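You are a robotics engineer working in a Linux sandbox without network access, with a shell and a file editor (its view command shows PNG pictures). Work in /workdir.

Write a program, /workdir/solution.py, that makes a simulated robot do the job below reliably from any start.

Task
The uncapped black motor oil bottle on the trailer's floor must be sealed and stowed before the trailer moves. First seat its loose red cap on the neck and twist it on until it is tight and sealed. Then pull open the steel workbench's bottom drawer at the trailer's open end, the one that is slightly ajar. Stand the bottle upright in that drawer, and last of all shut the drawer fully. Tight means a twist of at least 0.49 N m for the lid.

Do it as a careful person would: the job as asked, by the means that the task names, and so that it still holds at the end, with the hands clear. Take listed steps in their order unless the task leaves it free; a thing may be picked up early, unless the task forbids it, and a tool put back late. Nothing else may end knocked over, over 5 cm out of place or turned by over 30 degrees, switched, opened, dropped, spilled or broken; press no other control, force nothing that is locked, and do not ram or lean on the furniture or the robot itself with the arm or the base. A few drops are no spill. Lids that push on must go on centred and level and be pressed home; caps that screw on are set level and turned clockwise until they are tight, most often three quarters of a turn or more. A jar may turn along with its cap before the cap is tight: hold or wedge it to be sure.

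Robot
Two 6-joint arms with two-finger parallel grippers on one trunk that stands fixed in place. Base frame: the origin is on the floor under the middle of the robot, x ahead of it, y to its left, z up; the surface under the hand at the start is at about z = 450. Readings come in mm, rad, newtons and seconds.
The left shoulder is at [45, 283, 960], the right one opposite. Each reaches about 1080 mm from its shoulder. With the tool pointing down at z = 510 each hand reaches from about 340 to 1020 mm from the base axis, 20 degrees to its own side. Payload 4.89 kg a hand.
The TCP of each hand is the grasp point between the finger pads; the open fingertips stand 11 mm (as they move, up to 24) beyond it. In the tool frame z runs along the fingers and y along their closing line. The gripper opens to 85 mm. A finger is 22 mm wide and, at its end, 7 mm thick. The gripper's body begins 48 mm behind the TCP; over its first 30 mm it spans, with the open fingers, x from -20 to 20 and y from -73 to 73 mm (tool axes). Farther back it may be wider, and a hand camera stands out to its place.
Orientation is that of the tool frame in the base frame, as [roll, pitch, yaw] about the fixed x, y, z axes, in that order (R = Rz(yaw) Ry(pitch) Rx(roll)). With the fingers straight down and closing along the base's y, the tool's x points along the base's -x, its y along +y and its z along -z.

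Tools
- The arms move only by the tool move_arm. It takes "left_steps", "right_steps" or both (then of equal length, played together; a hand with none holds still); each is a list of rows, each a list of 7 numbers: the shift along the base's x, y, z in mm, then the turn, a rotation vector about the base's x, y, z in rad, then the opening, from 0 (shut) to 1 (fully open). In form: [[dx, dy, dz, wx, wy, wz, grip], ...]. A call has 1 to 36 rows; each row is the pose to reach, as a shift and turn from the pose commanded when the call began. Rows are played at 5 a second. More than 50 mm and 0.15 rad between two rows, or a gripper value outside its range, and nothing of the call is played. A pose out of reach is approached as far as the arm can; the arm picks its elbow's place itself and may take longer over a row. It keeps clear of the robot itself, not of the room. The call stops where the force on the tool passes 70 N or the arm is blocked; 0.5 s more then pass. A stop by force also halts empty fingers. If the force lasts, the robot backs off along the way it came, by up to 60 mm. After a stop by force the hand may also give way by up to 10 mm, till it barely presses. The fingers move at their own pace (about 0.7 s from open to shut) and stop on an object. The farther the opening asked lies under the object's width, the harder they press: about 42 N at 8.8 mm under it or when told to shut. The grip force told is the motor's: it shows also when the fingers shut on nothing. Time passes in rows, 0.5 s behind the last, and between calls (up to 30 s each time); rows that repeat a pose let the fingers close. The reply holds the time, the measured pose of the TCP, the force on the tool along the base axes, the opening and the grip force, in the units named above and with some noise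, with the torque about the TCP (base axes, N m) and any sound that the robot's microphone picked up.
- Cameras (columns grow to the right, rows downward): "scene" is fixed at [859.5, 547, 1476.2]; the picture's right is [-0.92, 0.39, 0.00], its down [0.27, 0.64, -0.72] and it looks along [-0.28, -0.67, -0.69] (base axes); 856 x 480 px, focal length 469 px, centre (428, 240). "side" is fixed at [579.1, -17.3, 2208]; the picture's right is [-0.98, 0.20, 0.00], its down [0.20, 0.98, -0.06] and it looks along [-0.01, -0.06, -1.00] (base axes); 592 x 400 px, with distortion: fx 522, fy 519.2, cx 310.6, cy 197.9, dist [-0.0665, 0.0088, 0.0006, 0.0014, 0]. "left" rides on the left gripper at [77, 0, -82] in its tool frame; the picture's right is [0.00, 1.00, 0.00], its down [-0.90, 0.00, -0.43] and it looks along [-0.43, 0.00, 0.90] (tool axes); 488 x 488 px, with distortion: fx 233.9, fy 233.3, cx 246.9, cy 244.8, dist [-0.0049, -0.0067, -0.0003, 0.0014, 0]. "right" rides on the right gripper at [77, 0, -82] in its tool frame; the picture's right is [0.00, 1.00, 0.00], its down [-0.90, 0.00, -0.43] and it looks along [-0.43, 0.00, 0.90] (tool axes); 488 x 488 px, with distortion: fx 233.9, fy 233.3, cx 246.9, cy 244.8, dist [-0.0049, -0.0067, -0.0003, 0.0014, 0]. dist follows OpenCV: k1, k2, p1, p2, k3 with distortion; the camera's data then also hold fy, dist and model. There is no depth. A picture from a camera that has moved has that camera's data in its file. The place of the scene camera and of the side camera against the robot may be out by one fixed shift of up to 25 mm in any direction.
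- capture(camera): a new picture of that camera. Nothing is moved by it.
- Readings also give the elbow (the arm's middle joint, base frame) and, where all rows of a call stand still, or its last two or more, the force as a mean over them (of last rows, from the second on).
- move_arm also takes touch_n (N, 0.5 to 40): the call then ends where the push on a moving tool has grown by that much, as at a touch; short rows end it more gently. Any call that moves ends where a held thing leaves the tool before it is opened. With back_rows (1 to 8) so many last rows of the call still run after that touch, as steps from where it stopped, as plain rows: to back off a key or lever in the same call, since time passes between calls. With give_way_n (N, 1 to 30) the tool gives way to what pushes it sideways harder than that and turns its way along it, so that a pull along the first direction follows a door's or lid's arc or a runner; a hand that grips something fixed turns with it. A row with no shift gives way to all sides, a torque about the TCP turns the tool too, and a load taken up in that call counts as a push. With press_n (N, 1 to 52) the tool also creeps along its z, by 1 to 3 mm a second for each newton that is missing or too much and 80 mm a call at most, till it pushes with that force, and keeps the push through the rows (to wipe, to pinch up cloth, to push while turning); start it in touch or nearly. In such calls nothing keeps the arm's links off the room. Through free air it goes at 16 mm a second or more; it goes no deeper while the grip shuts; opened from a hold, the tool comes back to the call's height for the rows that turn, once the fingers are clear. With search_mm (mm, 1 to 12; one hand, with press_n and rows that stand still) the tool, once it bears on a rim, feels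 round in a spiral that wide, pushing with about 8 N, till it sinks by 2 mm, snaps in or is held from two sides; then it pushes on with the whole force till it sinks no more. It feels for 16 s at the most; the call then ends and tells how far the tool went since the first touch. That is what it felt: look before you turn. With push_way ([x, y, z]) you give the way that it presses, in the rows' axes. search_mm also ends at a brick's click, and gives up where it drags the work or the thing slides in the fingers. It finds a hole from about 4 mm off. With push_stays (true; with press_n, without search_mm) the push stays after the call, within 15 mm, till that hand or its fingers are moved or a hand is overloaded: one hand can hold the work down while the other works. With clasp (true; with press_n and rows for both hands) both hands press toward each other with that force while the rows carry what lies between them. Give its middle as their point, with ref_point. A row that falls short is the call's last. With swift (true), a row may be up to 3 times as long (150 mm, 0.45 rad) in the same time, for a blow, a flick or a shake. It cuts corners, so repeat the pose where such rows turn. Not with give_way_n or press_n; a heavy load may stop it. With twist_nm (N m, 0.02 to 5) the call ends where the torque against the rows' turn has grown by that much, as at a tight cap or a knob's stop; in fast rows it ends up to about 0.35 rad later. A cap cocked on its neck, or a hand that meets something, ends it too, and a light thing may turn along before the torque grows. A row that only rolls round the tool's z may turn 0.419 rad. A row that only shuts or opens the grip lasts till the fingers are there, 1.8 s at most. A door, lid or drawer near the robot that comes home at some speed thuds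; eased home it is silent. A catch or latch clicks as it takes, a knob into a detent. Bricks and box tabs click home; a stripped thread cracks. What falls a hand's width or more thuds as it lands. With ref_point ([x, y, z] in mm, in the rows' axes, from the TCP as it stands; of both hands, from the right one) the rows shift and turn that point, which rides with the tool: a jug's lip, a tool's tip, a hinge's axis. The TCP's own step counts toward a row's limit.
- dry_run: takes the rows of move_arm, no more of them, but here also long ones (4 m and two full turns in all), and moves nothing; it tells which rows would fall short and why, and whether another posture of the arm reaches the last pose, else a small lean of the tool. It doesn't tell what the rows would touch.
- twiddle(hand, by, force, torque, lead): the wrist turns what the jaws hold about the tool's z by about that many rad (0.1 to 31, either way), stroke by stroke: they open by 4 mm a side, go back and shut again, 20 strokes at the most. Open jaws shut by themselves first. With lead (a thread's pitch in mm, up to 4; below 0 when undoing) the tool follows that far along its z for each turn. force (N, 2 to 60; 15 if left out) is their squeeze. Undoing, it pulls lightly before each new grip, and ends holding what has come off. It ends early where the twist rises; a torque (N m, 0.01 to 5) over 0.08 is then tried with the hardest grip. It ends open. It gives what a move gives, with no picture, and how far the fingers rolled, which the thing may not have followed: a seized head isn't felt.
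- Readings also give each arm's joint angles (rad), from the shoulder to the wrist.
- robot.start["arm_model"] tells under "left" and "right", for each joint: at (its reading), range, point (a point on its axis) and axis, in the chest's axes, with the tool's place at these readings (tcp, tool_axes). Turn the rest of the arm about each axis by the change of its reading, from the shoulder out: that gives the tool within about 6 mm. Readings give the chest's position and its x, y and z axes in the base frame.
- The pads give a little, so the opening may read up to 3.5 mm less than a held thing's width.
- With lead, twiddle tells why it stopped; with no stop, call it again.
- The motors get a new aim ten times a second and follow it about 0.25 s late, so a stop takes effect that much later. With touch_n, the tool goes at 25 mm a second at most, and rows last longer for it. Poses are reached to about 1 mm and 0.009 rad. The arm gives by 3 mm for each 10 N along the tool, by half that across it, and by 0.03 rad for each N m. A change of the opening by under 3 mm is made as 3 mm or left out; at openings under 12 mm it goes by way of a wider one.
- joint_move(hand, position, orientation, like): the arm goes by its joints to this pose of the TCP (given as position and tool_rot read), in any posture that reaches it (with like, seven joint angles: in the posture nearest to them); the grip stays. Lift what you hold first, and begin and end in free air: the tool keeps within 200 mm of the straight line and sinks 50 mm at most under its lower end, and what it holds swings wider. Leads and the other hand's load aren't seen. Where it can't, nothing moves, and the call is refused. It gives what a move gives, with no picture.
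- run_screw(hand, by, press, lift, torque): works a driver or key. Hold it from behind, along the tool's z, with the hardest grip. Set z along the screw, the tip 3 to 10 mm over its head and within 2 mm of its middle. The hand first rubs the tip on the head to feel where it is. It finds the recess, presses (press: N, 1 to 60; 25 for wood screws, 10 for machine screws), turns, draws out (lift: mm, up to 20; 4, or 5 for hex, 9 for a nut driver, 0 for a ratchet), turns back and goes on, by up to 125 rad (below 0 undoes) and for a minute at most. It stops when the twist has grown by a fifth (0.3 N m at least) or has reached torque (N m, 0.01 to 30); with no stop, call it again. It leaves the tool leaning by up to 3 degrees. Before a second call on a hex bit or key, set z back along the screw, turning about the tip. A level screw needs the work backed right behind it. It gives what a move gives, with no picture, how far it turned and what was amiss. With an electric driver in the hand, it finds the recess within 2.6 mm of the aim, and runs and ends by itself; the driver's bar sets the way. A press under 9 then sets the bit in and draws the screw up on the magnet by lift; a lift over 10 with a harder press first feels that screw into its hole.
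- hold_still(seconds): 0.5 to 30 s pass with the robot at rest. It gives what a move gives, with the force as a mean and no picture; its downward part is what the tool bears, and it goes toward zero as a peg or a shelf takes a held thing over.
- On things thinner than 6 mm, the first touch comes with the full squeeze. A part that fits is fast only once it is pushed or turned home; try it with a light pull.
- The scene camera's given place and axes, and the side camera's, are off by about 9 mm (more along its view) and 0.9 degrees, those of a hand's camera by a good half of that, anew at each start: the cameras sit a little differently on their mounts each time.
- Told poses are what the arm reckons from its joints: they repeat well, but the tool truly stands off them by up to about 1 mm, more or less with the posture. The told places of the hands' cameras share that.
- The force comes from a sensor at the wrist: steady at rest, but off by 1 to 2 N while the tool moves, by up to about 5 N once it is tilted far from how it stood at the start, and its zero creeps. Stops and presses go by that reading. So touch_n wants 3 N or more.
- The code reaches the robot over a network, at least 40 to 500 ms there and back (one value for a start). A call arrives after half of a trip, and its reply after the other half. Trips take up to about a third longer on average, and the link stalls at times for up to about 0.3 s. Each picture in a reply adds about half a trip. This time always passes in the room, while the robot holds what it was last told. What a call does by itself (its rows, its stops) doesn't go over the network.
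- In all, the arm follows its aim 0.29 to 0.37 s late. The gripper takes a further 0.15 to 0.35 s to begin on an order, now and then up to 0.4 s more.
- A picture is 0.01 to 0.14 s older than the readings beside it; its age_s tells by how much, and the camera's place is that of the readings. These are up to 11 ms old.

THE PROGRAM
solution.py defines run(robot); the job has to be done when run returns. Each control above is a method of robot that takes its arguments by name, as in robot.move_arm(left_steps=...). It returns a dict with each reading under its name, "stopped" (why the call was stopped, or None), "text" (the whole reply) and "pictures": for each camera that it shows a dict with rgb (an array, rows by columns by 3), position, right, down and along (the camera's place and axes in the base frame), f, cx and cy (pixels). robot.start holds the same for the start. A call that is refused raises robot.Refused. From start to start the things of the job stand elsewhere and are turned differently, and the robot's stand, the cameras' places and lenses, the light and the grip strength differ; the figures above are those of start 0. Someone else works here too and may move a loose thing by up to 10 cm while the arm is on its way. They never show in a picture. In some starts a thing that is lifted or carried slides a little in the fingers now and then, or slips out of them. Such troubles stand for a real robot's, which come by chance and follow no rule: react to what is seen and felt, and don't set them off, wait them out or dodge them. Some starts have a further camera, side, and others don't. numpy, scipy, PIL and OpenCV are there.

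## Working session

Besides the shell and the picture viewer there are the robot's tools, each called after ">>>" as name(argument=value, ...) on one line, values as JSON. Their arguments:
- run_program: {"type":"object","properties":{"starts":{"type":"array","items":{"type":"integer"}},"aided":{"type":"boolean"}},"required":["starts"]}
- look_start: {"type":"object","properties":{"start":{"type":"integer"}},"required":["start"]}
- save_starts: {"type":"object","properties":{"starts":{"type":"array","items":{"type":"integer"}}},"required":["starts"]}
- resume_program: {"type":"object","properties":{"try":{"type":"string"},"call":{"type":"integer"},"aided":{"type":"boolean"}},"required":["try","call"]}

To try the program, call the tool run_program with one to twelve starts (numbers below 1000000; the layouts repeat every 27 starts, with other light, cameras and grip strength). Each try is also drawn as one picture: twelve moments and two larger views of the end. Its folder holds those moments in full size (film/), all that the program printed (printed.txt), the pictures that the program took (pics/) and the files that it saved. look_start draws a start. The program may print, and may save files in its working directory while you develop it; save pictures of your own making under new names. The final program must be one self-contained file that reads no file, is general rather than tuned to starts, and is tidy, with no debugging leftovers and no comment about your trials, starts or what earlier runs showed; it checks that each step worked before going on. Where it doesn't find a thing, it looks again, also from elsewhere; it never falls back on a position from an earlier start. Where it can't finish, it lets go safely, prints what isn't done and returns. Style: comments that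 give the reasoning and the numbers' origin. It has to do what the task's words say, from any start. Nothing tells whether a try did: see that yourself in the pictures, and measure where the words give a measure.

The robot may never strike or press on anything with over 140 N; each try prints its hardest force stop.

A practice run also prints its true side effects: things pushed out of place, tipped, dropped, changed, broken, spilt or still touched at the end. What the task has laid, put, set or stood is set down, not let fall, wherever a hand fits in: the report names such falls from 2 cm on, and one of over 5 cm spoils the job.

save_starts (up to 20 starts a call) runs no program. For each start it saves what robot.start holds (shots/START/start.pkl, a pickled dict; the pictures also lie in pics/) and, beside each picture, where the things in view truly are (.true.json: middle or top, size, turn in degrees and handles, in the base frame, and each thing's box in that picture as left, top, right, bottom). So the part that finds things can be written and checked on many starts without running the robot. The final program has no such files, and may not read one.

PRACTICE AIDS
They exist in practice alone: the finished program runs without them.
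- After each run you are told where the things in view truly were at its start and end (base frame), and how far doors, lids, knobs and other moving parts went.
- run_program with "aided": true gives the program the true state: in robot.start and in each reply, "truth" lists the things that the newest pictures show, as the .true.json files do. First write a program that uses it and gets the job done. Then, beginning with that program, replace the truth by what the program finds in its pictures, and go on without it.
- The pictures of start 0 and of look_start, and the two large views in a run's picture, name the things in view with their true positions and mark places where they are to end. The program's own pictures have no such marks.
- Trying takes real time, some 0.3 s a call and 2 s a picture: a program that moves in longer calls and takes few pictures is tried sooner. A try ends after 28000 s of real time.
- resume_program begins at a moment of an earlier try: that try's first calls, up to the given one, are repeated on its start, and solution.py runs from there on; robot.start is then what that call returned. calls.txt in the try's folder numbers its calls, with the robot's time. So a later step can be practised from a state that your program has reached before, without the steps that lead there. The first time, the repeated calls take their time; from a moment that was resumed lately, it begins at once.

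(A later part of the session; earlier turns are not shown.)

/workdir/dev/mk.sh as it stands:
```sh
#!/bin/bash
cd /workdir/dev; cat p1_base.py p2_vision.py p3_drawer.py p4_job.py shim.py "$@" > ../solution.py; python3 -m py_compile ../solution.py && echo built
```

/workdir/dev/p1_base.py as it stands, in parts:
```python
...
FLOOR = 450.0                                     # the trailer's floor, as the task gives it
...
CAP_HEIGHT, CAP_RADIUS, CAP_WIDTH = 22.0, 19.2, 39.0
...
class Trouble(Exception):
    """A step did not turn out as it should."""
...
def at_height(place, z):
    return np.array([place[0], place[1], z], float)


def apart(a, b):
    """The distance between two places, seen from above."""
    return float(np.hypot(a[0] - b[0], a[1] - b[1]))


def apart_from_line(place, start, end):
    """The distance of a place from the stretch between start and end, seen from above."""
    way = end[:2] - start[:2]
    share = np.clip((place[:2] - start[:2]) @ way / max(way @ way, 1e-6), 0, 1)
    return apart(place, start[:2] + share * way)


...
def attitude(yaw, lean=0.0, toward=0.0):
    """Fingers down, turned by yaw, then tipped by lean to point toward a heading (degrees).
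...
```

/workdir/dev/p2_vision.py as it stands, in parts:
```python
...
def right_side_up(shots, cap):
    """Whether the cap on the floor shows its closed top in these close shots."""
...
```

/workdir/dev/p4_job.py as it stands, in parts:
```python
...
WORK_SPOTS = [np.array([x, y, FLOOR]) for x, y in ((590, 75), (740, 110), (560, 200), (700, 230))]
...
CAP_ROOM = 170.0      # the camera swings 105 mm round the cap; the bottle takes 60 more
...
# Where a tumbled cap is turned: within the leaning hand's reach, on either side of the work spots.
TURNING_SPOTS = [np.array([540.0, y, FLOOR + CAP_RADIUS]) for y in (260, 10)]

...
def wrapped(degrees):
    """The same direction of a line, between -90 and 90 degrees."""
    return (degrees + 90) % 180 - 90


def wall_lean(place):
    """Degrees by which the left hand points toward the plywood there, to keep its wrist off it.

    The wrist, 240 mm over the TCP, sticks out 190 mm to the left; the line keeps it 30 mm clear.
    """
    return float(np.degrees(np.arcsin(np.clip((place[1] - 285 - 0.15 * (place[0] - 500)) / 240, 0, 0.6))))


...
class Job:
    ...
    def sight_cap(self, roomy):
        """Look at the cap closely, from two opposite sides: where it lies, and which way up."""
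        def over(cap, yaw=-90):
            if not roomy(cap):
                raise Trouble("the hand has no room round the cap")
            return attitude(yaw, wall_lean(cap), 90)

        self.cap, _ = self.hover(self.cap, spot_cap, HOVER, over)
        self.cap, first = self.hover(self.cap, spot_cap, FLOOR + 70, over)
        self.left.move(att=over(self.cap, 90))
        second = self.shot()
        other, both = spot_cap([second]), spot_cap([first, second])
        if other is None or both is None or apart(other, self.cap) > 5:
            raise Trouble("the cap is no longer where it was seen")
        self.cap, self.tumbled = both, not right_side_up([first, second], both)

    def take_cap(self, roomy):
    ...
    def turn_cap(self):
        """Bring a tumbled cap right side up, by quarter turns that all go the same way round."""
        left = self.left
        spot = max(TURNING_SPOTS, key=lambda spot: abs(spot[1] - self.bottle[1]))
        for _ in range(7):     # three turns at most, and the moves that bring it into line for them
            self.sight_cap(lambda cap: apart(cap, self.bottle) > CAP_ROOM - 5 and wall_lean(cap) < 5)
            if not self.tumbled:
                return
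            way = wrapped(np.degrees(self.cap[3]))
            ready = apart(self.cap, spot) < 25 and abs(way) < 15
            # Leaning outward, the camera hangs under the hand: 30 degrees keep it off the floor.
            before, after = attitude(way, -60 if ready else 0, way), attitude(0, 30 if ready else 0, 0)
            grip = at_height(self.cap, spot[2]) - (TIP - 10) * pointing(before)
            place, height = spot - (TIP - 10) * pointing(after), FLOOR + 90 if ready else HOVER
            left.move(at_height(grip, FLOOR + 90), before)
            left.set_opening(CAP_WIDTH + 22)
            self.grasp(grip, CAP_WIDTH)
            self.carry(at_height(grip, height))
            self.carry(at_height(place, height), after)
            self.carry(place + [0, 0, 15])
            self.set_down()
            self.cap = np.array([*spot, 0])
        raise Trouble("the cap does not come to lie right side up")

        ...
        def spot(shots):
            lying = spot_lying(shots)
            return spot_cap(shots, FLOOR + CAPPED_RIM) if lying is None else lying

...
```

```bash
cd /workdir/dev; sed -n 361,700p p4_job.py; cat shim.py inj_cap.py
```

```text
            if left.opening < CAP_WIDTH - 4:     # the fingers found no cap on the neck
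                self.turned = None

    def tighten_cap(self):
        """Run the cap down its thread, clockwise, and pull it tight while reading the twist."""
        left = self.left
        self.regrip_cap()
        left.rest()
        zero, running = left.torque[2], True
        left.play([np.zeros(6)] * 4, press_n=8)
        while running:
            # The wrist ends at -2.95 rad; 0.7 of that is kept for tightening.
            room, before = left.joints[-1] + 2.25, left.att[2]
            if self.turned > 6 * np.pi:
                raise Trouble("the cap turns without coming tight")
            if room < 0.3:
                self.regrip_cap()
                continue
            rows = [[0, 0, 0, 0, 0, -angle] for angle in np.arange(0.14, min(room, 2.85), 0.14)]
            running = left.play(rows, press_n=8, twist_nm=0.15)     # a free cap takes under 0.05 N m
            self.turned += before - left.att[2]
            if DEBUG: dbg('turned',self.turned,left.place,left.force,left.torque,left.stopped)
        if self.turned < np.pi:     # a cap that binds within half a turn is cocked: never force it
            left.move(att=left.att + [0, 0, self.turned])
            self.turned = 0.0
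            raise Trouble("the cap bound early on its thread")

        # Aim 0.2 N m over what is asked, against the sensor's noise (0.03) and creep.
        twists = [0.0]
        while twists[-1] < TIGHT + 0.2 and len(twists) < 14:
            left.play([[0, 0, 0, 0, 0, -0.05]] * 2)
            twists.append(left.torque[2] - zero)
        if DEBUG: dbg('twists',np.round(twists,2),left.place[2],self.turned)
        if max(twists) < TIGHT + 0.07:
            raise Trouble(f"the cap took only {max(twists):.2f} N m")
        print(f"The cap is tight: {max(twists):.2f} N m.")
        self.release()

    def cap_bottle(self):
        if self.turned is None:
            self.park_right()
            self.bottle, self.cap = self.survey(bottle=spot_bottle, cap=spot_cap)
            self.place_bottle()
            if self.tumbled:
                self.turn_cap()
            self.place_cap()
            self.hold_bottle()
            self.take_cap(lambda cap: cap_is_clear(cap, self.bottle))
            self.seat_cap()
        self.tighten_cap()
        self.park_right()

    # ---- the drawer

    @staticmethod
    def on_handle(handle):
        """The place to grip: 170 mm along the bar keeps the camera beside the hand off the strap."""
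        return posed(np.array([170.0, 0, 0]), handle)

    def drawer_out(self):
        return self.on_handle(self.handle)[1] - self.shut_y

    def find_handle(self):
        """Look where the bottom drawer's handle is; returns how far the drawer stands out.

        The first time, the handle above it tells where a shut drawer has it. Later the hand
        stands back as far as the drawer may be out, or as the plywood behind its wrist allows.
        """
        self.left.set_opening(FULL_OPENING)
        back = 0 if self.handle is None else np.clip(self.drawer_out() - 40, 0, 160)
        for x, y in ((600, -170 + back), (660, -140 + back)):
            shots = [self.shot_from((x, y, z), attitude(90, 72, -90)) for z in (1130, 1050, 970, 890, 810)]
            handles = spot_handles(shots, 340 + back)
            if DEBUG: dbg('handles',handles)
            if self.handle is None and len(handles) >= 2:
                shut_y = self.on_handle(handles[1])[1]
                if self.on_handle(handles[0])[1] > shut_y + 10:     # it has to be the one that is ajar
                    self.handle, self.shut_y = handles[0], shut_y
            for handle in handles:
                if self.handle is not None and np.abs(handle - self.handle)[[0, 2]].max() < 15:
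                    self.handle = handle
                    return self.drawer_out()
        raise Trouble("the handle of the bottom drawer is nowhere to be seen")

    def grip_handle(self):
        left, fingers = self.left, pointing(HANDLE_GRIP)
        # The bar lies 10 mm beyond the TCP: on the pads, with the tips 8 mm short of the drawer.
        grip = self.on_handle(self.handle) - 10 * fingers
        left.move(grip - 70 * fingers + [0, 0, 30], HANDLE_GRIP)
        left.set_opening(40)
        left.move(grip - 50 * fingers)
        if left.feel(grip, 6):
            raise Trouble("the fingers met something short of the handle")
        left.set_opening(0)
        if not 8 < left.opening < 22:
            raise Trouble("the fingers did not shut on the handle")

    def slide_drawer(self, out, force, step):
        """Move the gripped drawer along its runners, till it is so far out or takes that force."""
        left = self.left
        start = left.place
        try:
            left.feel(start + (out - self.drawer_out()) * heading(90 + np.degrees(self.handle[3])), force, step)
        finally:
            self.handle[:2] += (left.place - start)[:2]
        if not 8 < left.opening < 22:
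            raise Trouble("the handle slipped out of the fingers")

    def push_drawer(self, out):
        """Take the handle and push the drawer in, till it stands out about that far."""
        self.find_handle()
        self.grip_handle()
        for force in (20, 40):
            if self.drawer_out() > out + 15:
                self.slide_drawer(out, force, step=5)
        if self.drawer_out() > out + 15:
            raise Trouble("something keeps the drawer from going in")

    def leave_handle(self):
        left = self.left
        left.set_opening(40)
        left.move(left.place - 60 * left.axes[:, 2], step=15)

    def open_drawer(self):
        self.find_handle()
        self.grip_handle()
        for force in (20, 40):        # a drawer may need up to 40 N
            if self.drawer_out() < 250:
                self.slide_drawer(DRAWER_TRAVEL - 20, force, step=5)
        if self.drawer_out() < 250:
            raise Trouble(f"the drawer came out only {self.drawer_out():.0f} mm")
        self.slide_drawer(DRAWER_TRAVEL + 20, 12, step=2)     # slowly, to meet its stop softly
        self.leave_handle()
        print(f"The drawer is open: {self.drawer_out():.0f} mm.")

    def drawer_corner(self):
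        """The front corner of the drawer's floor, on the robot's side."""
        return self.handle[:3] + [DRAWER_SIDE, DRAWER_FRONT, DRAWER_FLOOR]

    def look_into_drawer(self):
        left, above = self.left, self.drawer_corner() + [0, 0, 360]     # 100 mm over the rim
        left.move(at_height(left.place, max(left.place[2], above[2])))
        left.set_opening(FULL_OPENING)
        return [self.shot_from(above + [dx, dy, 0], attitude(90, 25, -90)) for dx, dy in ((150, 10), (230, -80), (80, -80))]

    def stands_in_drawer(self, shots, within):
        """Whether the cap shows at a standing bottle's height, that near to the bottle's berth."""
        cap = None if self.berth is None else spot_cap(shots, self.berth[2] + CAPPED_RIM)
        if DEBUG: dbg('stands',cap,self.berth)
        if cap is None or apart(cap, self.berth) > within:
            return False
        self.bottle[:3] = cap[:3] - [0, 0, CAPPED_RIM]
        return True

    def free_place(self, shots):
        """The place in the open drawer that has the most room for the bottle."""
        x, y, z = self.drawer_corner()
        # The walls, and the handles that overhang the drawer's back, bound the choice; 220 mm
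        # from the near side is as far as the hand reaches over the rim.
        back, wall = self.shut_y + BAR_DEPTH / 2, BOTTLE_RADIUS + 25
        things = clutter(shots, (x + 25, x + 350), (back, y - 20), z)
        places = grid((x + wall, x + 220), (back + wall, y - wall), z, 10).reshape(-1, 3)
        room = np.array([np.hypot(*(things - place)[:, :2].T).min(initial=400) for place in places])
        if room.max(initial=0) < BOTTLE_RADIUS + 5:
            raise Trouble("the drawer has no room for the bottle")
        from_walls = np.minimum.reduce([places[:, 0] - x, places[:, 1] - back, y - places[:, 1]])
        best = np.argmax(np.minimum(room, from_walls + 10) - 0.05 * places[:, 0])     # the nearer of equals
        if DEBUG: dbg('place',places[best],room[best])
        return places[best]

    def take_bottle(self):
        """Take the sealed bottle by its cap and lift it a little; returns the TCP's offset from its foot."""
        left, floor = self.left, self.bottle[2]

        def over(cap):
            if floor == FLOOR and cap[1] < self.handle[1] + 100:     # the camera leads the hand by 60 mm
                raise Trouble("the bottle stands too close to the drawer")
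            return CARRY

        left.move(at_height(self.bottle, max(left.place[2], HOVER)))     # level first: the drawer is in the way
        self.astray = True
        cap, _ = self.hover(self.bottle, lambda shots: spot_cap(shots, floor + CAPPED_RIM),
                            floor - FLOOR + HOVER + 20, over)
        self.astray, self.bottle[:2] = False, cap[:2]
        hang = pads_on([0, 0, CAPPED_RIM + 3], CARRY)     # the fingertips end 6 mm over the shoulder
        left.move(self.bottle[:3] + hang + [0, 0, 50], CARRY)
        left.set_opening(CAP_WIDTH + 22)
        left.rest()
        empty = left.force[2]
        self.grasp(self.bottle[:3] + hang, CAP_WIDTH)
        self.carry(left.place + [0, 0, 15], step=3)
        left.rest()
        if DEBUG: dbg('weight',empty-left.force[2])
        if empty - left.force[2] < BOTTLE_WEIGHT / 2:
            raise Trouble("the bottle did not come up with its cap")
        return hang

    def raise_bottle(self, pose):
        """Stand the lying bottle up by its cap; returns where it then stands.

        The pads could not hold it level. So it is dragged round till the cap points away from
        the robot, and then tipped up over the edge of its foot.
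        """
        left = self.left
        for _ in range(4):
            pose, _ = self.hover(pose, spot_lying, HOVER, across)
            way = (np.degrees(pose[3]) + 180) % 360 - 180
            ready = apart(pose, RAISING_SPOT) < 15 and abs(way) < 6
            # The wrist has room for 125 degrees; a longer turn takes two grips.
            yaw, turn = (way, -way) if abs(way) < 125 else (wrapped(way), -90 * np.sign(way))
            # Tipping swings the hand by 90 degrees; dragging, it leans away from what the cap points at.
            att = attitude(yaw, -25 if ready else 15, way)
            grip = pose[:3] + HALF_LENGTH * heading(way) - (TIP - 14) * pointing(att)
            if wall_lean(grip - 240 * pointing(att)) > 5:
                raise Trouble("the bottle lies too close to the plywood")
            left.move(at_height(grip, HOVER), att)
            left.set_opening(CAP_WIDTH + 22)
            left.move(grip + [0, 0, 50])
            self.grasp(grip, CAP_WIDTH)
            if ready:
                edge = at_height(pose, FLOOR) - HALF_LENGTH * heading(way)
                self.swing(edge, np.pi / 2 * heading(way - 90))
                self.release()
                return edge - BOTTLE_THICKNESS / 2 * heading(way)
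            self.carry(grip + RAISING_SPOT - pose[:3], step=8)
            self.swing(RAISING_SPOT, np.radians([0, 0, turn]))
            self.release()
            pose = np.array([*RAISING_SPOT, np.radians(way + turn)])
        raise Trouble("the fallen bottle does not come round")

    def fetch_bottle(self):
        """Stand the sealed bottle back on the first work spot, from where it fell or was moved to."""
        if self.drawer_out() > 100:     # it may lie under the drawer, and the hand needs that room
            self.push_drawer(40)
            self.leave_handle()

        def spot(shots):
            lying = spot_lying(shots)
            return spot_cap(shots, FLOOR + CAPPED_RIM) if lying is None else lying

        place, = self.survey(bottle=spot)
        if place[2] < FLOOR + CAPPED_RIM:
            place = self.raise_bottle(place)
        self.bottle[:3] = at_height(place, FLOOR)
        hang = self.take_bottle()
        self.carry(WORK_SPOTS[0] + hang + [0, 0, 15], step=8)
        self.set_down()
        self.bottle[:3] = WORK_SPOTS[0]

    def stow_bottle(self):
        if self.astray:
            self.fetch_bottle()
        if self.drawer_out() < 250:
            self.open_drawer()
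        shots = self.look_into_drawer()
        slipped_in = self.stands_in_drawer(shots, 100)     # then it is taken anew and set down properly
        if not slipped_in:
            self.berth = self.free_place(shots)
        hang = self.take_bottle()
        # The foot clears the rim by 30 mm.
        over = hang[2] + 30 + (self.berth[2] if slipped_in else self.handle[2] + DRAWER_RIM)
        self.carry(at_height(self.left.place, over), step=20)
        if DEBUG: self.shot()
        self.carry(at_height(self.berth + hang, over), step=15)
        self.carry(self.berth + hang + [0, 0, 25], step=15)
        if DEBUG: self.shot()
        self.set_down()
        if not self.stands_in_drawer(self.look_into_drawer(), 30):     # leaning on a wall, it is 60 mm off
            raise Trouble("the bottle does not stand where it was set down")
        print("The bottle stands in the drawer.")

    def shut_drawer(self):
        left = self.left
        self.push_drawer(15)
        for force in (20, 40):        # press it home slowly; its catch clicks as it takes
            self.slide_drawer(-20, force, step=1)
            if DEBUG: dbg('home',force,True,left.clicked,left.place,left.force,self.drawer_out())
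            if left.clicked:
                break
        self.leave_handle()
        left.move(left.place + [0, 150, 60])
        out = self.find_handle()
        if out > 3:                   # the camera is good to about 2 mm here
            raise Trouble(f"the drawer still stands out by {out:.0f} mm")
        print(f"The drawer is shut: flush within {abs(out):.1f} mm.")

    # ---- ending

    def let_go(self):
        """Put a held thing back where it was taken, or leave the handle, and raise the left hand."""
        left = self.left
        if self.held and left.holds(self.held):
            while len(self.trail) > 1:
                left.move(*self.trail.pop(), step=10, turn=0.07)
            if self.trail:
                left.move(self.trail[0][0] + [0, 0, 9], self.trail[0][1], step=10, turn=0.07)
                self.set_down()
            else:
                self.release()
        elif left.axes[1, 2] < -0.9 and left.grip < 0.5:     # nearly level and nearly shut: at the handle
            self.leave_handle()
        self.held, self.trail = None, []
        left.set_opening(max(left.opening, CAP_WIDTH) + 22)
        left.move(at_height(left.place, max(left.place[2], 950)))

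    def stand_clear(self):
        self.let_go()
        self.park_right()
        self.left.move(np.array([600.0, 50.0, 950.0]), attitude(0))


def attempt(robot, action):
    """Whether an action went through; if not, say what went wrong."""
    try:
        action()
    except (Trouble, robot.Refused) as trouble:
        print(f"Trouble: {trouble}.")
        if DEBUG: robot.capture(camera='scene'); action.__self__.shot()
        return False
    return True


def run(robot):
    job = Job(robot)
    steps = [(job.cap_bottle, "cap the bottle"), (job.open_drawer, "open the drawer"),
             (job.stow_bottle, "stand the bottle in the drawer"), (job.shut_drawer, "shut the drawer")]
    failures = 0
    while steps and failures < 5:
        if attempt(robot, steps[0][0]):
            steps, failures = steps[1:], 0
        else:
            failures += 1
            attempt(robot, job.let_go)
    attempt(robot, job.stand_clear)
    print("Not done: " + ", ".join(name for _, name in steps) + "." if steps else "The job is done.")


# ---- development shim
import pickle
DEBUG=1
np.set_printoptions(precision=2,suppress=True,linewidth=200)
_log=open('log.txt','w'); _shots=[]; _n=[0]
def dbg(*a): print('   #',*a,file=_log,flush=True)
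_init=Shot.__init__
def _si(self,picture,hand,error):
    _init(self,picture,hand,error)
    _shots.append(dict(picture,left_pose=(hand.place,hand.axes),left_opening=hand.opening,error=error,call=_n[0],truth=_truth[0]))
    _log.write(f'   shot {len(_shots)-1}\n')
Shot.__init__=_si
_truth=[None]
class _R:
    def __init__(s,r): s.r=r; s.start=r.start; s.Refused=r.Refused
    def __getattr__(s,name):
        f=getattr(s.r,name)
        def g(**kw):
            import traceback
            out=f(**kw); _n[0]+=1
            if name=='capture':
                _truth[0]=out.get('truth'); return out
            h='right' if 'right_steps' in kw else 'left'
            who='>'.join(fr.name for fr in traceback.extract_stack()[:-1] if fr.name not in('play','_go','run','<module>') and 'solution' in fr.filename)
            rows=kw.get(h+'_steps',[])
            extra=[t for t in out['text'].split('\n') if any(w in t for w in('reach','sound','heard','thud','click'))]
            _log.write(f"{_n[0]} t={out.get('time_s')} {who} {h} n={len(rows)} { {k:v for k,v in kw.items() if 'steps' not in k} } p={out.get(h+'_position')} F={out.get(h+'_ft_force')} T={out.get(h+'_ft_torque')} o={out.get(h+'_opening')} q6={out.get(h+'_joint angles',[0])[-1]} {out['stopped'] or ''} {extra or ''}\n"); _log.flush()
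            return out
        return g
_run=run
def run(robot):
    try: _run(_R(robot))
    finally: pickle.dump(_shots,open('shots.pkl','wb'))


import zlib
_seat=Job.seat_cap; _done=[]
def _sc(self):
    if _done: return _seat(self)
    _done.append(1)
    rng=np.random.default_rng(zlib.crc32(self.robot.start['pictures']['left']['rgb'].tobytes())); left=self.left
    h=rng.uniform(70,160); tilt=rng.uniform(10,60)
    left.move(left.place+[0,0,h]); left.move(att=attitude(0)); left.move(att=attitude(0,tilt*rng.choice([-1,0.5]),0)); left.set_opening(70); left.rest(3); print('INJECT',round(h),round(tilt))
    raise Trouble('injected')
Job.seat_cap=_sc
Job.open_drawer=Job.stow_bottle=Job.shut_drawer=lambda self:None
```

```bash
cd /workdir/runs; for s in 8 12; do echo == $s; cat 026_start$s/printed.txt | head -30; grep -n "#\|shot " 026_start$s/log.txt | cut -c1-220 | tail -70; done; cat /tmp/v.py
```

```text
== 8
Trouble: the left hand was stopped in row 8 (left hand): the held thing left the tool; the commanded pose is now the measured one.
Trouble: the cap does not lie right side up.
Trouble: the hand has no room round the cap.
Trouble: the hand has no room round the cap.
Trouble: the hand has no room round the cap.
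Not done: cap the bottle, open the drawer, stand the bottle in the drawer, shut the drawer.
6:   shot 1
8:   shot 2
10:   shot 3
12:   shot 4
13:   #    cap 5 [501.09 248.84 450.     0.  ] 0.97 (array([501.64, 247.05, 469.2 ,   2.54]), 0.5714285714285714)
15:   shot 5
27:   shot 6
28:   #    cap 1 [501.09 249.48 450.     0.  ] 0.97 (array([501.69, 243.86, 469.2 ,   1.6 ]), 0.8055555555555556)
30:   shot 7
31:   # sight (45.0,) [588.89  73.47 450.     0.79] 0.8 before [588.99  73.63 450.     0.78]
35:   shot 8
36:   # sight (45.0,) [589.04  73.7  450.     0.78] 0.8 before [588.89  73.47 450.     0.79]
39:   shot 9
40:   # sight (45.0,) [588.99  73.57 450.     0.78] 0.82 before [589.04  73.7  450.     0.78]
44:   shot 10
47:   shot 11
48:   # sight (120, -60) [588.69  72.66 450.     0.78] 0.77 before [588.99  73.57 450.     0.78]
50:   shot 12
51:   #    cap 1 [500.9  251.31 450.     0.  ] 0.77 (array([501.12, 251.4 , 469.2 ,   1.64]), 0.6176470588235294)
54:   shot 13
55:   #    cap 1 [501.51 249.41 450.     0.  ] 0.69 (array([502.72, 255.89, 469.2 ,   1.34]), 0.4819277108433735)
58:   shot 14
59:   #    cap 1 [500.15 249.49 450.     0.  ] 0.97 (array([499.37, 245.74, 469.2 ,   1.36]), 0.39759036144578314)
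60:   #    cap 2 [500.39 249.46 450.     0.  ] 0.68 (array([501.96, 253.47, 469.2 ,   2.27]), 0.35403726708074534)
61:   #    depth -0.11440325
72:   shot 15
82:   shot 16
84:   shot 17
86:   shot 18
88:   shot 19
90:   shot 20
91:   #    cap 5 [488.68 340.9  450.     0.  ] 0.97 (array([490.33, 337.54, 469.2 ,   2.04]), 0.6972477064220184)
94:   shot 21
95:   #    cap 1 [488.37 342.07 450.     0.  ] 1.0 (array([489.87, 333.95, 469.2 ,   1.93]), 0.8285714285714286)
97:   shot 22
98:   #    cap 1 [488.6  340.83 450.     0.  ] 0.88 (array([487.74, 341.16, 469.2 ,   1.08]), 0.4838709677419355)
101:   shot 23
102:   #    cap 1 [488.24 339.77 450.     0.  ] 0.73 (array([489.48, 341.47, 469.2 ,   2.24]), 0.44155844155844154)
105:   shot 24
106:   #    cap 1 [487.69 342.67 450.     0.  ] 0.71 (array([486.64, 334.78, 469.2 ,   1.33]), 0.5222222222222223)
107:   #    cap 2 [488.02 340.18 450.     0.  ] 0.44 (array([488.43, 336.73, 469.2 ,   0.74]), 0.26993865030674846)
108:   #    depth -0.61939335
109:   shot 25
114:   shot 26
116:   shot 27
118:   shot 28
120:   shot 29
122:   shot 30
123:   #    cap 5 [488.6  341.06 450.     0.  ] 0.98 (array([490.18, 337.56, 469.2 ,   2.04]), 0.6697247706422018)
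126:   shot 31
127:   #    cap 1 [488.8  342.42 450.     0.  ] 0.97 (array([490.13, 334.09, 469.2 ,   1.88]), 0.9142857142857143)
128:   shot 32
133:   shot 33
135:   shot 34
137:   shot 35
139:   shot 36
141:   shot 37
142:   #    cap 5 [488.84 341.2  450.     0.  ] 0.99 (array([490.61, 337.23, 469.2 ,   2.04]), 0.7431192660550459)
145:   shot 38
146:   #    cap 1 [488.44 342.59 450.     0.  ] 1.0 (array([490.13, 334.71, 469.2 ,   1.9 ]), 0.8285714285714286)
147:   shot 39
152:   shot 40
154:   shot 41
156:   shot 42
158:   shot 43
160:   shot 44
161:   #    cap 5 [488.82 341.19 450.     0.  ] 0.99 (array([490.66, 337.38, 469.2 ,   1.99]), 0.6880733944954128)
164:   shot 45
165:   #    cap 1 [488.21 342.09 450.     0.  ] 1.0 (array([489.96, 333.85, 469.2 ,   1.94]), 0.8571428571428571)
166:   shot 46
== 12
INJECT 94 48
Trouble: injected.
Trouble: the cap is no longer where it was seen.
Trouble: the cap is no longer where it was seen.
Trouble: the cap is no longer where it was seen.
Trouble: the cap is no longer where it was seen.
Not done: cap the bottle, open the drawer, stand the bottle in the drawer, shut the drawer.
146:   #    cap 5 [376.55 255.12 450.     0.  ] 0.93 (array([378.92, 253.51, 469.2 ,   2.27]), 0.6822429906542056)
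149:   shot 36
150:   #    cap 1 [376.26 257.34 450.     0.  ] 0.93 (array([380.42, 251.6 , 469.2 ,   2.21]), 0.8809523809523809)
152:   shot 37
153:   # sight (45.0,) [588.02  75.02 450.     0.78] 0.8 before [587.92  74.99 450.     0.77]
157:   shot 38
158:   # sight (45.0,) [588.01  74.86 450.     0.77] 0.79 before [588.02  75.02 450.     0.78]
161:   shot 39
162:   # sight (45.0,) [588.41  75.16 450.     0.78] 0.81 before [588.01  74.86 450.     0.77]
166:   shot 40
169:   shot 41
170:   # sight (120, -60) [587.36  73.97 450.     0.77] 0.66 before [588.41  75.16 450.     0.78]
172:   shot 42
173:   #    cap 1 [378.37 253.07 450.     0.  ] 0.79 (array([380.98, 252.02, 469.2 ,   2.41]), 0.6060606060606061)
176:   shot 43
177:   #    cap 1 [379.09 251.45 450.     0.  ] 0.55 (array([378.12, 256.33, 469.2 ,   1.96]), 0.5189873417721519)
180:   shot 44
181:   #    cap 1 [377.6 257.5 450.    0. ] 0.63 (array([377.26, 254.4 , 469.2 ,   1.17]), 0.5256410256410257)
182:   #    cap 2 [377.64 257.36 450.     0.  ] 0.37 (array([377.57, 255.5 , 469.2 ,   1.94]), 0.4394904458598726)
183:   shot 45
193:   shot 46
195:   shot 47
197:   shot 48
199:   shot 49
201:   shot 50
202:   #    cap 5 [376.73 254.92 450.     0.  ] 0.95 (array([379.02, 252.9 , 469.2 ,   2.54]), 0.6355140186915887)
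205:   shot 51
206:   #    cap 1 [376.06 256.81 450.     0.  ] 0.88 (array([379.73, 251.14, 469.2 ,   2.26]), 0.8571428571428571)
208:   shot 52
209:   # sight (45.0,) [587.9   75.35 450.     0.77] 0.8 before [587.88  74.91 450.     0.77]
213:   shot 53
214:   # sight (45.0,) [587.88  75.15 450.     0.77] 0.77 before [587.9   75.35 450.     0.77]
217:   shot 54
218:   # sight (45.0,) [587.9   74.89 450.     0.78] 0.78 before [587.88  75.15 450.     0.77]
222:   shot 55
225:   shot 56
226:   # sight (120, -60) [586.57  74.98 450.     0.73] 0.57 before [587.9   74.89 450.     0.78]
228:   shot 57
229:   #    cap 1 [376.98 253.43 450.     0.  ] 0.74 (array([378.27, 256.3 , 469.2 ,   1.1 ]), 0.48484848484848486)
232:   shot 58
233:   #    cap 1 [379.53 251.51 450.     0.  ] 0.57 (array([378.89, 256.5 , 469.2 ,   1.18]), 0.4810126582278481)
236:   shot 59
237:   #    cap 1 [377.61 257.44 450.     0.  ] 0.66 (array([376.57, 253.28, 469.2 ,   1.34]), 0.475)
238:   #    cap 2 [377.67 257.28 450.     0.  ] 0.39 (array([377.94, 254.67, 469.2 ,   1.  ]), 0.38461538461538464)
239:   shot 60
249:   shot 61
251:   shot 62
253:   shot 63
255:   shot 64
257:   shot 65
258:   #    cap 5 [376.83 254.79 450.     0.  ] 0.97 (array([378.82, 252.96, 469.2 ,   2.21]), 0.6759259259259259)
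261:   shot 66
262:   #    cap 1 [376.12 256.74 450.     0.  ] 0.95 (array([380.01, 251.01, 469.2 ,   2.05]), 0.8571428571428571)
264:   shot 67
265:   # sight (45.0,) [587.47  76.   450.     0.77] 0.81 before [587.73  75.84 450.     0.78]
269:   shot 68
270:   # sight (45.0,) [587.39  75.68 450.     0.78] 0.77 before [587.47  76.   450.     0.77]
273:   shot 69
274:   # sight (45.0,) [587.54  76.13 450.     0.77] 0.79 before [587.39  75.68 450.     0.78]
278:   shot 70
281:   shot 71
282:   # sight (120, -60) [586.07  76.08 450.     0.74] 0.51 before [587.54  76.13 450.     0.77]
284:   shot 72
285:   #    cap 1 [378.56 252.16 450.     0.  ] 0.74 (array([377.36, 255.84, 469.2 ,   2.01]), 0.5151515151515151)
288:   shot 73
289:   #    cap 1 [379.15 252.2  450.     0.  ] 0.59 (array([378.24, 256.07, 469.2 ,   1.96]), 0.525)
292:   shot 74
293:   #    cap 1 [377.7  258.01 450.     0.  ] 0.64 (array([376.7 , 254.18, 469.2 ,   1.29]), 0.4810126582278481)
294:   #    cap 2 [377.75 257.85 450.     0.  ] 0.4 (array([377.69, 255.48, 469.2 ,   1.97]), 0.445859872611465)
295:   shot 75
import sys; sys.path.insert(0,'/workdir/dev')
import os; os.chdir('/workdir/dev')
import pickle,numpy as np,cv2
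run=sys.argv[1]; idx=[int(a) for a in sys.argv[2:]]
P=pickle.load(open(f'/workdir/runs/{run}/shots.pkl','rb')); print(len(P))
ims=[np.clip(255*(P[i]['rgb']/255.)**.75,0,255).astype(np.uint8) for i in idx]
for im,i in zip(ims,idx): cv2.putText(im,str(i%len(P)),(5,20),0,.7,(255,255,0),2)
n=min(len(ims),4) if len(ims)!=6 else 3
while len(ims)%n: ims.append(ims[0]*0)
cv2.imwrite('/tmp/m.png',np.vstack([np.hstack(ims[k:k+n]) for k in range(0,len(ims),n)])[...,::-1])
```

```bash
cd /workdir/runs; sed -n 60,80p 026_start8/log.txt | cut -c1-330; python3 /tmp/v.py 026_start12 42 43 44 45; cp /tmp/m.png /tmp/m12.png;  python3 /tmp/v.py 026_start8 14 15 23 24; cp /tmp/m.png /tmp/m8.png
```

```text
   #    cap 2 [500.39 249.46 450.     0.  ] 0.68 (array([501.96, 253.47, 469.2 ,   2.27]), 0.35403726708074534)
   #    depth -0.11440325
51 t=105.7 attempt>cap_bottle>take_cap>set_opening left n=3 {} p=[500.7, 251.3, 519.6] F=[0.6, 0.4, 0.1] T=[-0.07, 0.07, -0.01] o=60.8 q6=1.642  
52 t=106.8 attempt>cap_bottle>take_cap>settle>move left n=1 {} p=[499.9, 249.6, 510.2] F=[-0.2, 0.5, 0.6] T=[-0.08, -0.05, 0.0] o=60.8 q6=1.656  
53 t=108.1 attempt>cap_bottle>take_cap>settle>move left n=1 {} p=[500.9, 249.3, 510.0] F=[-0.2, 0.2, 0.7] T=[-0.04, -0.03, 0.02] o=60.8 q6=1.656  
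54 t=109.2 attempt>cap_bottle>take_cap>settle>move left n=1 {} p=[500.9, 249.3, 510.1] F=[-0.5, -0.2, 0.0] T=[0.01, -0.1, 0.0] o=60.8 q6=1.648  
55 t=110.4 attempt>cap_bottle>take_cap>settle>move left n=1 {} p=[499.9, 249.5, 509.0] F=[0.0, 0.9, 0.4] T=[-0.13, -0.02, 0.01] o=60.8 q6=1.648  
56 t=112.8 attempt>cap_bottle>take_cap>grasp>feel left n=7 {'touch_n': 5} p=[500.7, 250.6, 480.2] F=[-1.1, 0.0, -0.3] T=[-0.01, -0.17, 0.01] o=60.8 q6=1.646  
57 t=115.5 attempt>cap_bottle>take_cap>grasp>set_opening left n=3 {} p=[500.5, 250.6, 480.2] F=[-0.6, 0.2, -0.2] T=[-0.05, -0.1, 0.01] o=39.3 q6=1.649  
58 t=117.3 attempt>cap_bottle>_sc>move left n=4 {} p=[499.7, 250.4, 628.0] F=[-0.7, 0.7, -0.6] T=[-0.11, -0.11, 0.01] o=39.3 q6=1.651  
59 t=120.6 attempt>cap_bottle>_sc>move left n=12 {} p=[500.3, 249.9, 627.9] F=[0.0, -0.2, -0.6] T=[0.01, -0.03, -0.01] o=39.3 q6=0.082  
60 t=123.2 attempt>cap_bottle>_sc>move left n=8 {} p=[500.8, 250.2, 628.5] F=[-5.2, 0.5, -7.4] T=[-0.01, 0.51, 0.03] o=2.3 q6=0.031 stopped in row 8 (left hand): the held thing left the tool; the commanded pose is now the measured one ['heard: thud']
   shot 15
63 t=126.4 attempt>let_go>set_opening left n=3 {} p=[500.9, 250.2, 628.5] F=[-5.1, 1.3, -7.0] T=[-0.07, 0.47, 0.14] o=61.1 q6=0.031  
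64 t=129.2 attempt>let_go>move left n=9 {} p=[500.4, 250.1, 950.6] F=[-5.1, 0.9, -6.8] T=[-0.04, 0.47, 0.09] o=61.6 q6=0.031  
65 t=131.6 attempt>cap_bottle>park_right>set_opening right n=3 {} p=[567.3, 51.9, 544.9] F=[0.3, -1.0, -2.7] T=[0.38, -0.27, 0.16] o=84.8 q6=-0.166  
66 t=133.7 attempt>cap_bottle>park_right>move right n=6 {} p=[510.3, -4.3, 544.7] F=[1.1, -0.4, -2.9] T=[0.35, -0.2, 0.19] o=84.8 q6=-0.201  
67 t=135.9 attempt>cap_bottle>park_right>move right n=6 {} p=[495.5, -18.8, 744.6] F=[0.8, -0.5, -1.8] T=[0.16, -0.01, 0.1] o=84.8 q6=-0.295  
68 t=138.8 attempt>cap_bottle>park_right>move right n=10 {} p=[400.6, -150.0, 900.3] F=[0.2, -0.1, -0.2] T=[0.01, 0.03, 0.0] o=84.8 q6=0.351  
69 t=140.9 attempt>cap_bottle>park_right>move right n=6 {} p=[289.9, -215.0, 1099.2] F=[0.6, 0.2, 0.1] T=[-0.04, 0.09, 0.01] o=84.8 q6=0.286  
70 t=143.1 attempt>cap_bottle>survey>set_opening left n=3 {} p=[500.5, 250.0, 950.2] F=[-4.5, 0.4, -6.8] T=[0.0, 0.5, 0.03] o=85.3 q6=0.031  
76
47
```

View /tmp/m12.png

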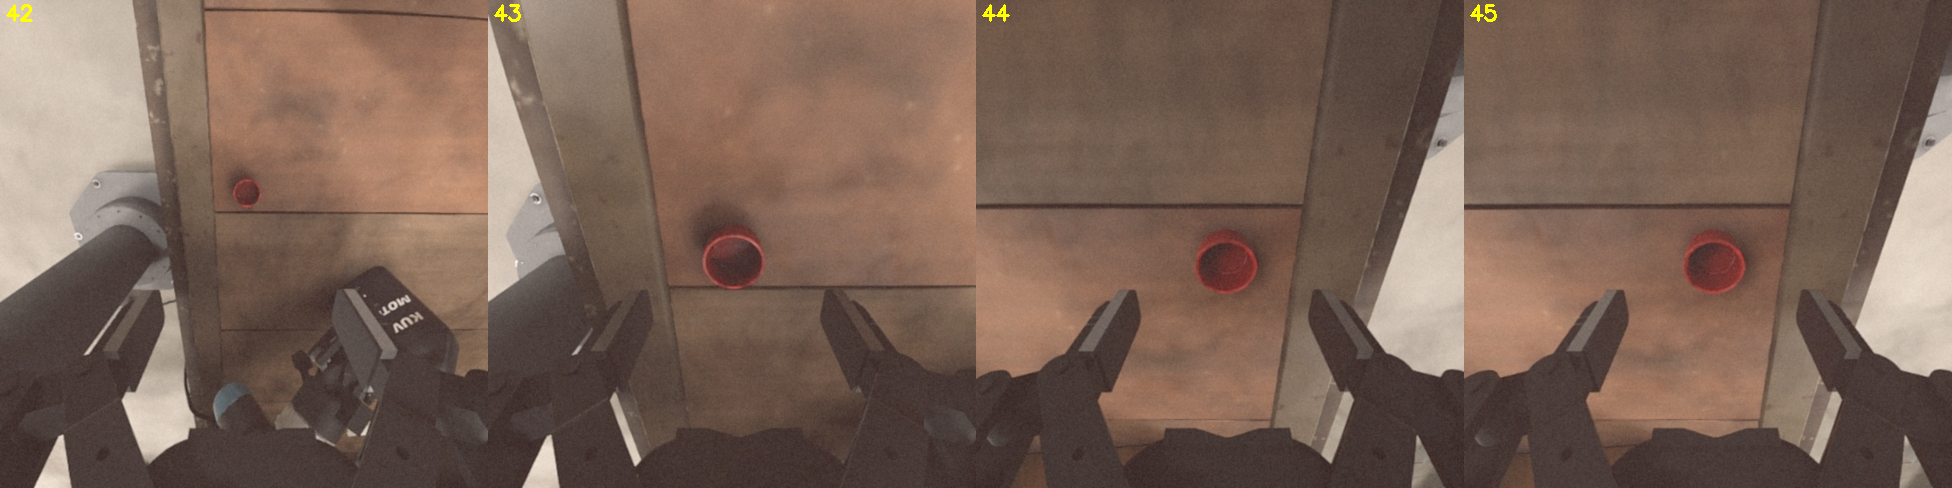

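View /tmp/m8.png

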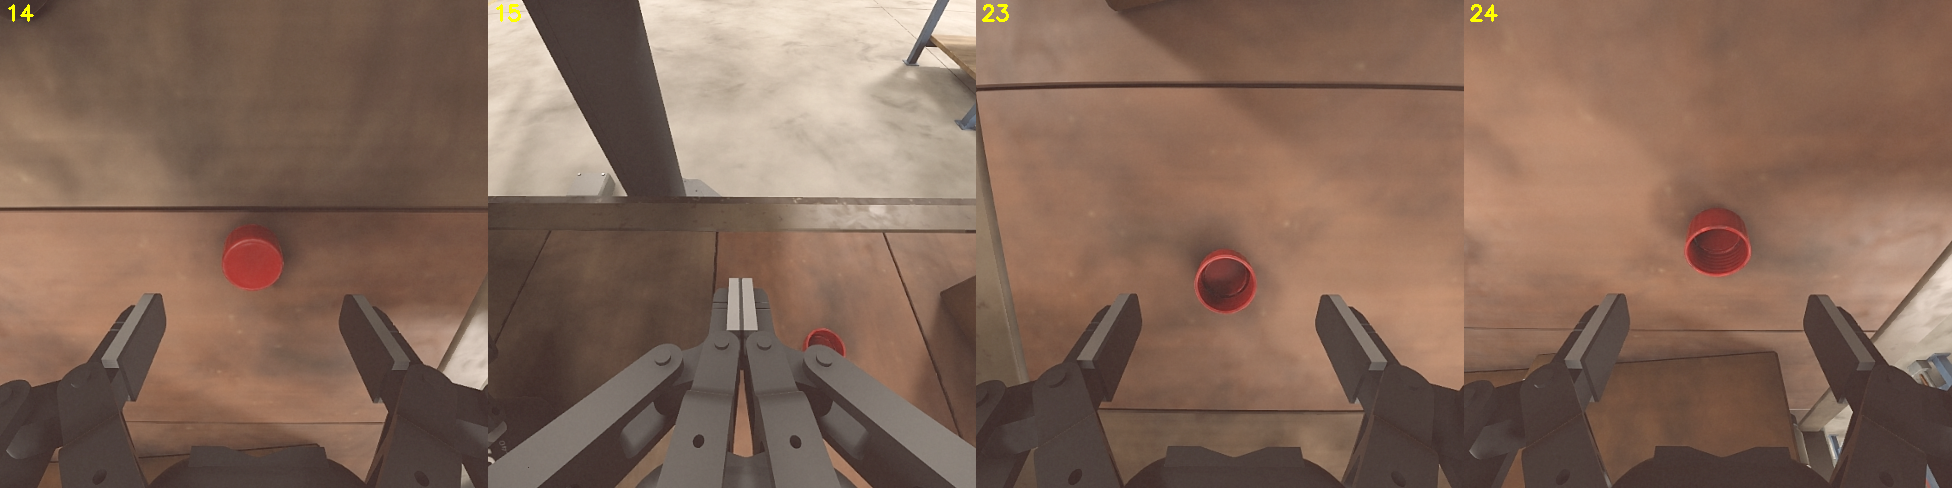

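```bash
cd /workdir/dev; python3 - <<'E'
s=open('p4_job.py').read()
old='''        if other is None or both is None or apart(other, self.cap) > 5:
            raise Trouble("the cap is no longer where it was seen")
        self.cap, self.tumbled = both, not right_side_up([first, second], both)
'''
new='''        self.tumbled = both is not None and not right_side_up([first, second], both)
        # The shade in an upturned cap's hollow throws each view off by up to 4 mm.
        if other is None or both is None or apart(other, self.cap) > (10 if self.tumbled else 5):
            raise Trouble("the cap is no longer where it was seen")
        self.cap = both
'''
assert old in s; s=s.replace(old,new)
old=s[s.index("            self.sight_cap(lambda cap: apart(cap, self.bottle) > CAP_ROOM - 5 and wall_lean(cap) < 5)"):s.index("            grip = at_height(self.cap, spot[2])")]
new='''            self.sight_cap(lambda cap: apart(cap, self.bottle) > CAP_ROOM - 5)
            if not self.tumbled:
                return
            way = wrapped(np.degrees(self.cap[3]))
            ready = apart(self.cap, spot) < 25 and abs(way) < 15
            if ready:                     # the camera ends under the hand: 30 degrees keep it off the floor
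                before, after = attitude(way, -60, way), attitude(0, 30, 0)
            elif wall_lean(self.cap):     # a leaning hand only draws the cap in
                before = after = attitude(90, wall_lean(self.cap), 90)
            else:
                before, after = attitude(way), attitude(0)
'''
s=s.replace(old,new)
s=s.replace("TURNING_SPOTS = [np.array([540.0, y, FLOOR + CAP_RADIUS]) for y in (260, 10)]","TURNING_SPOTS = [np.array([x, y, FLOOR + CAP_RADIUS]) for x, y in ((540, 260), (500, 20))]")
s=s.replace("while steps and failures < 5:","while steps and failures < 7:     # a fallen thing alone may use up three attempts")
s=s.lstrip('\n')
open('p4_job.py','w').write(s)
t=open('p3_drawer.py').read().rstrip('\n')+'\n\n\n'
open('p3_drawer.py','w').write(t)
E
cat /tmp/k3.py; ./mk.sh inj_cap.py
```

```text
import sys; sys.path.insert(0,'/tmp')
from k import *
L=A['left']
for y in (260,10):
  for w in (-15,15):
    path(L,[((540,y,700),att(0)),((560,y,540),att(w,-60,w)),((565,y,476),att(w,-60,w)),((533,y,540),att(0,30,0)),((533,y,481),att(0,30,0)),((533,y,950),att(0,30,0))]); print()
built
```

```bash
cd /workdir/dev; sed -i 's/^for y in (260,10):/for x,y in ((540,260),(500,20)):/; s/(540,y,700)/(x,y,700)/; s/(560,y,540)/(x+20,y,540)/; s/(565,y,476)/(x+25,y,476)/; s/(533,/(x-7,/g' /tmp/k3.py; python3 /tmp/k3.py 2>&1 | cut -c1-200 | head -60
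cat >> inj_cap.py <<'E'

if True:   # force the far work spots on every second start, so that the second turning spot is used
    _ws=Job.work_spot
    def _w(self):
        if _done and zlib.crc32(self.robot.start['pictures']['left']['rgb'].tobytes())%2:
            for sp in WORK_SPOTS[2:]:
                if apart(self.cap,sp)>CAP_ROOM+10 and apart_from_line(self.cap,self.bottle,sp)>min(94,apart(self.cap,self.bottle))-1: print('FORCED',sp); return sp
        return _ws(self)
    Job.work_spot=_w
E
./mk.sh inj_cap.py
```

```text
   [540. 260. 700.] [0. 0. 0.] [0.05 0.61 2.15 2.77 1.57 0.05] 0.0 [[304.0, 400.0, 1307.0], [447.0, 392.0, 942.0], [440.0, 265.0, 942.0], [540.0, 260.0, 842.0]]
   [560. 260. 540.] [ 15.53  57.96 -15.  ] [ 0.11  1.37  1.06  1.39  1.7  -0.07] 0.0 [[473.0, 366.0, 1045.0], [727.0, 338.0, 747.0], [712.0, 211.0, 747.0], [679.0, 228.0, 611.0]]
   [565. 260. 476.] [ 15.53  57.96 -15.  ] [ 0.11  1.52  0.93  1.4   1.7  -0.08] 0.0 [[481.0, 366.0, 984.0], [732.0, 338.0, 683.0], [717.0, 211.0, 683.0], [684.0, 228.0, 547.0]]
   [533. 260. 540.] [  0. -30.   0.] [0.07 1.31 2.18 4.02 1.61 0.06] 0.0 [[470.0, 383.0, 1068.0], [335.0, 393.0, 700.0], [326.0, 266.0, 700.0], [462.0, 260.0, 663.0]]
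   [533. 260. 481.] [  0. -30.   0.] [0.07 1.47 2.06 4.05 1.61 0.06] 0.0 [[481.0, 382.0, 1004.0], [335.0, 393.0, 641.0], [326.0, 266.0, 641.0], [462.0, 260.0, 604.0]]
   [533. 260. 950.] [  0. -30.   0.] [ 0.07 -0.01  2.36  2.87  1.61  0.06] 0.0 [[56.0, 413.0, 1385.0], [335.0, 393.0, 1110.0], [326.0, 266.0, 1110.0], [462.0, 260.0, 1073.0]]

   [540. 260. 700.] [0. 0. 0.] [0.05 0.61 2.15 2.77 1.57 0.05] 0.0 [[304.0, 400.0, 1307.0], [447.0, 392.0, 942.0], [440.0, 265.0, 942.0], [540.0, 260.0, 842.0]]
   [560. 260. 540.] [-15.53  57.96  15.  ] [-0.04  1.33  1.17  1.47  1.38  0.11] 0.0 [[473.0, 430.0, 1062.0], [706.0, 439.0, 747.0], [712.0, 312.0, 747.0], [679.0, 292.0, 611.0]]
   [565. 260. 476.] [-15.53  57.96  15.  ] [-0.04  1.47  1.05  1.48  1.38  0.11] 0.0 [[483.0, 430.0, 1001.0], [711.0, 439.0, 683.0], [717.0, 312.0, 683.0], [684.0, 292.0, 547.0]]
   [533. 260. 540.] [  0. -30.   0.] [0.07 1.31 2.18 4.02 1.61 0.06] 0.0 [[470.0, 383.0, 1068.0], [335.0, 393.0, 700.0], [326.0, 266.0, 700.0], [462.0, 260.0, 663.0]]
   [533. 260. 481.] [  0. -30.   0.] [0.07 1.47 2.06 4.05 1.61 0.06] 0.0 [[481.0, 382.0, 1004.0], [335.0, 393.0, 641.0], [326.0, 266.0, 641.0], [462.0, 260.0, 604.0]]
   [533. 260. 950.] [  0. -30.   0.] [ 0.07 -0.01  2.36  2.87  1.61  0.06] 0.0 [[56.0, 413.0, 1385.0], [335.0, 393.0, 1110.0], [326.0, 266.0, 1110.0], [462.0, 260.0, 1073.0]]

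   [500.  20. 700.] [0. 0. 0.] [0.51 0.72 1.89 2.61 1.57 0.51] 0.0 [[301.0, 277.0, 1280.0], [475.0, 180.0, 942.0], [413.0, 69.0, 942.0], [500.0, 20.0, 842.0]]
   [520.  20. 540.] [ 15.53  57.96 -15.  ] [0.43 1.53 0.67 1.16 1.42 0.09] 0.0 [[442.0, 235.0, 978.0], [730.0, 102.0, 747.0], [677.0, -13.0, 747.0], [639.0, -12.0, 611.0]]
   [525.  20. 476.] [ 15.53  57.96 -15.  ] [0.43 1.7  0.46 1.13 1.42 0.09] 0.0 [[440.0, 238.0, 904.0], [735.0, 102.0, 683.0], [682.0, -13.0, 683.0], [644.0, -12.0, 547.0]]
   [493.  20. 540.] [  0. -30.   0.] [0.64 1.24 1.91 3.58 1.87 0.57] 0.1 [[378.0, 174.0, 1100.0], [375.0, 176.0, 708.0], [299.0, 74.0, 708.0], [422.0, 20.0, 663.0]]
   [493.  20. 481.] [  0. -30.   0.] [0.64 1.38 1.81 3.62 1.87 0.57] 0.0 [[390.0, 165.0, 1040.0], [375.0, 176.0, 649.0], [299.0, 74.0, 649.0], [422.0, 20.0, 604.0]]
   [493.  20. 950.] [  0. -30.   0.] [0.64 0.24 2.04 2.71 1.87 0.57] 0.0 [[137.0, 354.0, 1373.0], [375.0, 176.0, 1118.0], [299.0, 74.0, 1118.0], [422.0, 20.0, 1073.0]]

   [500.  20. 700.] [0. 0. 0.] [0.51 0.72 1.89 2.61 1.57 0.51] 0.0 [[301.0, 277.0, 1280.0], [475.0, 180.0, 942.0], [413.0, 69.0, 942.0], [500.0, 20.0, 842.0]]
   [520.  20. 540.] [-15.53  57.96  15.  ] [0.3  1.39 1.02 1.44 1.09 0.31] 0.0 [[457.0, 289.0, 1036.0], [706.0, 212.0, 744.0], [669.0, 91.0, 744.0], [639.0, 52.0, 611.0]]
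   [525.  20. 476.] [-15.53  57.96  15.  ] [0.3  1.54 0.88 1.45 1.09 0.3 ] 0.0 [[464.0, 288.0, 974.0], [711.0, 212.0, 680.0], [674.0, 91.0, 680.0], [644.0, 52.0, 547.0]]
   [493.  20. 540.] [  0. -30.   0.] [0.64 1.24 1.91 3.58 1.87 0.57] 0.0 [[378.0, 174.0, 1100.0], [375.0, 176.0, 708.0], [299.0, 74.0, 708.0], [422.0, 20.0, 663.0]]
   [493.  20. 481.] [  0. -30.   0.] [0.64 1.38 1.81 3.62 1.87 0.57] 0.0 [[390.0, 165.0, 1040.0], [375.0, 176.0, 649.0], [299.0, 74.0, 649.0], [422.0, 20.0, 604.0]]
   [493.  20. 950.] [  0. -30.   0.] [0.64 0.24 2.04 2.71 1.87 0.57] 0.0 [[137.0, 354.0, 1373.0], [375.0, 176.0, 1118.0], [299.0, 74.0, 1118.0], [422.0, 20.0, 1073.0]]

built
```

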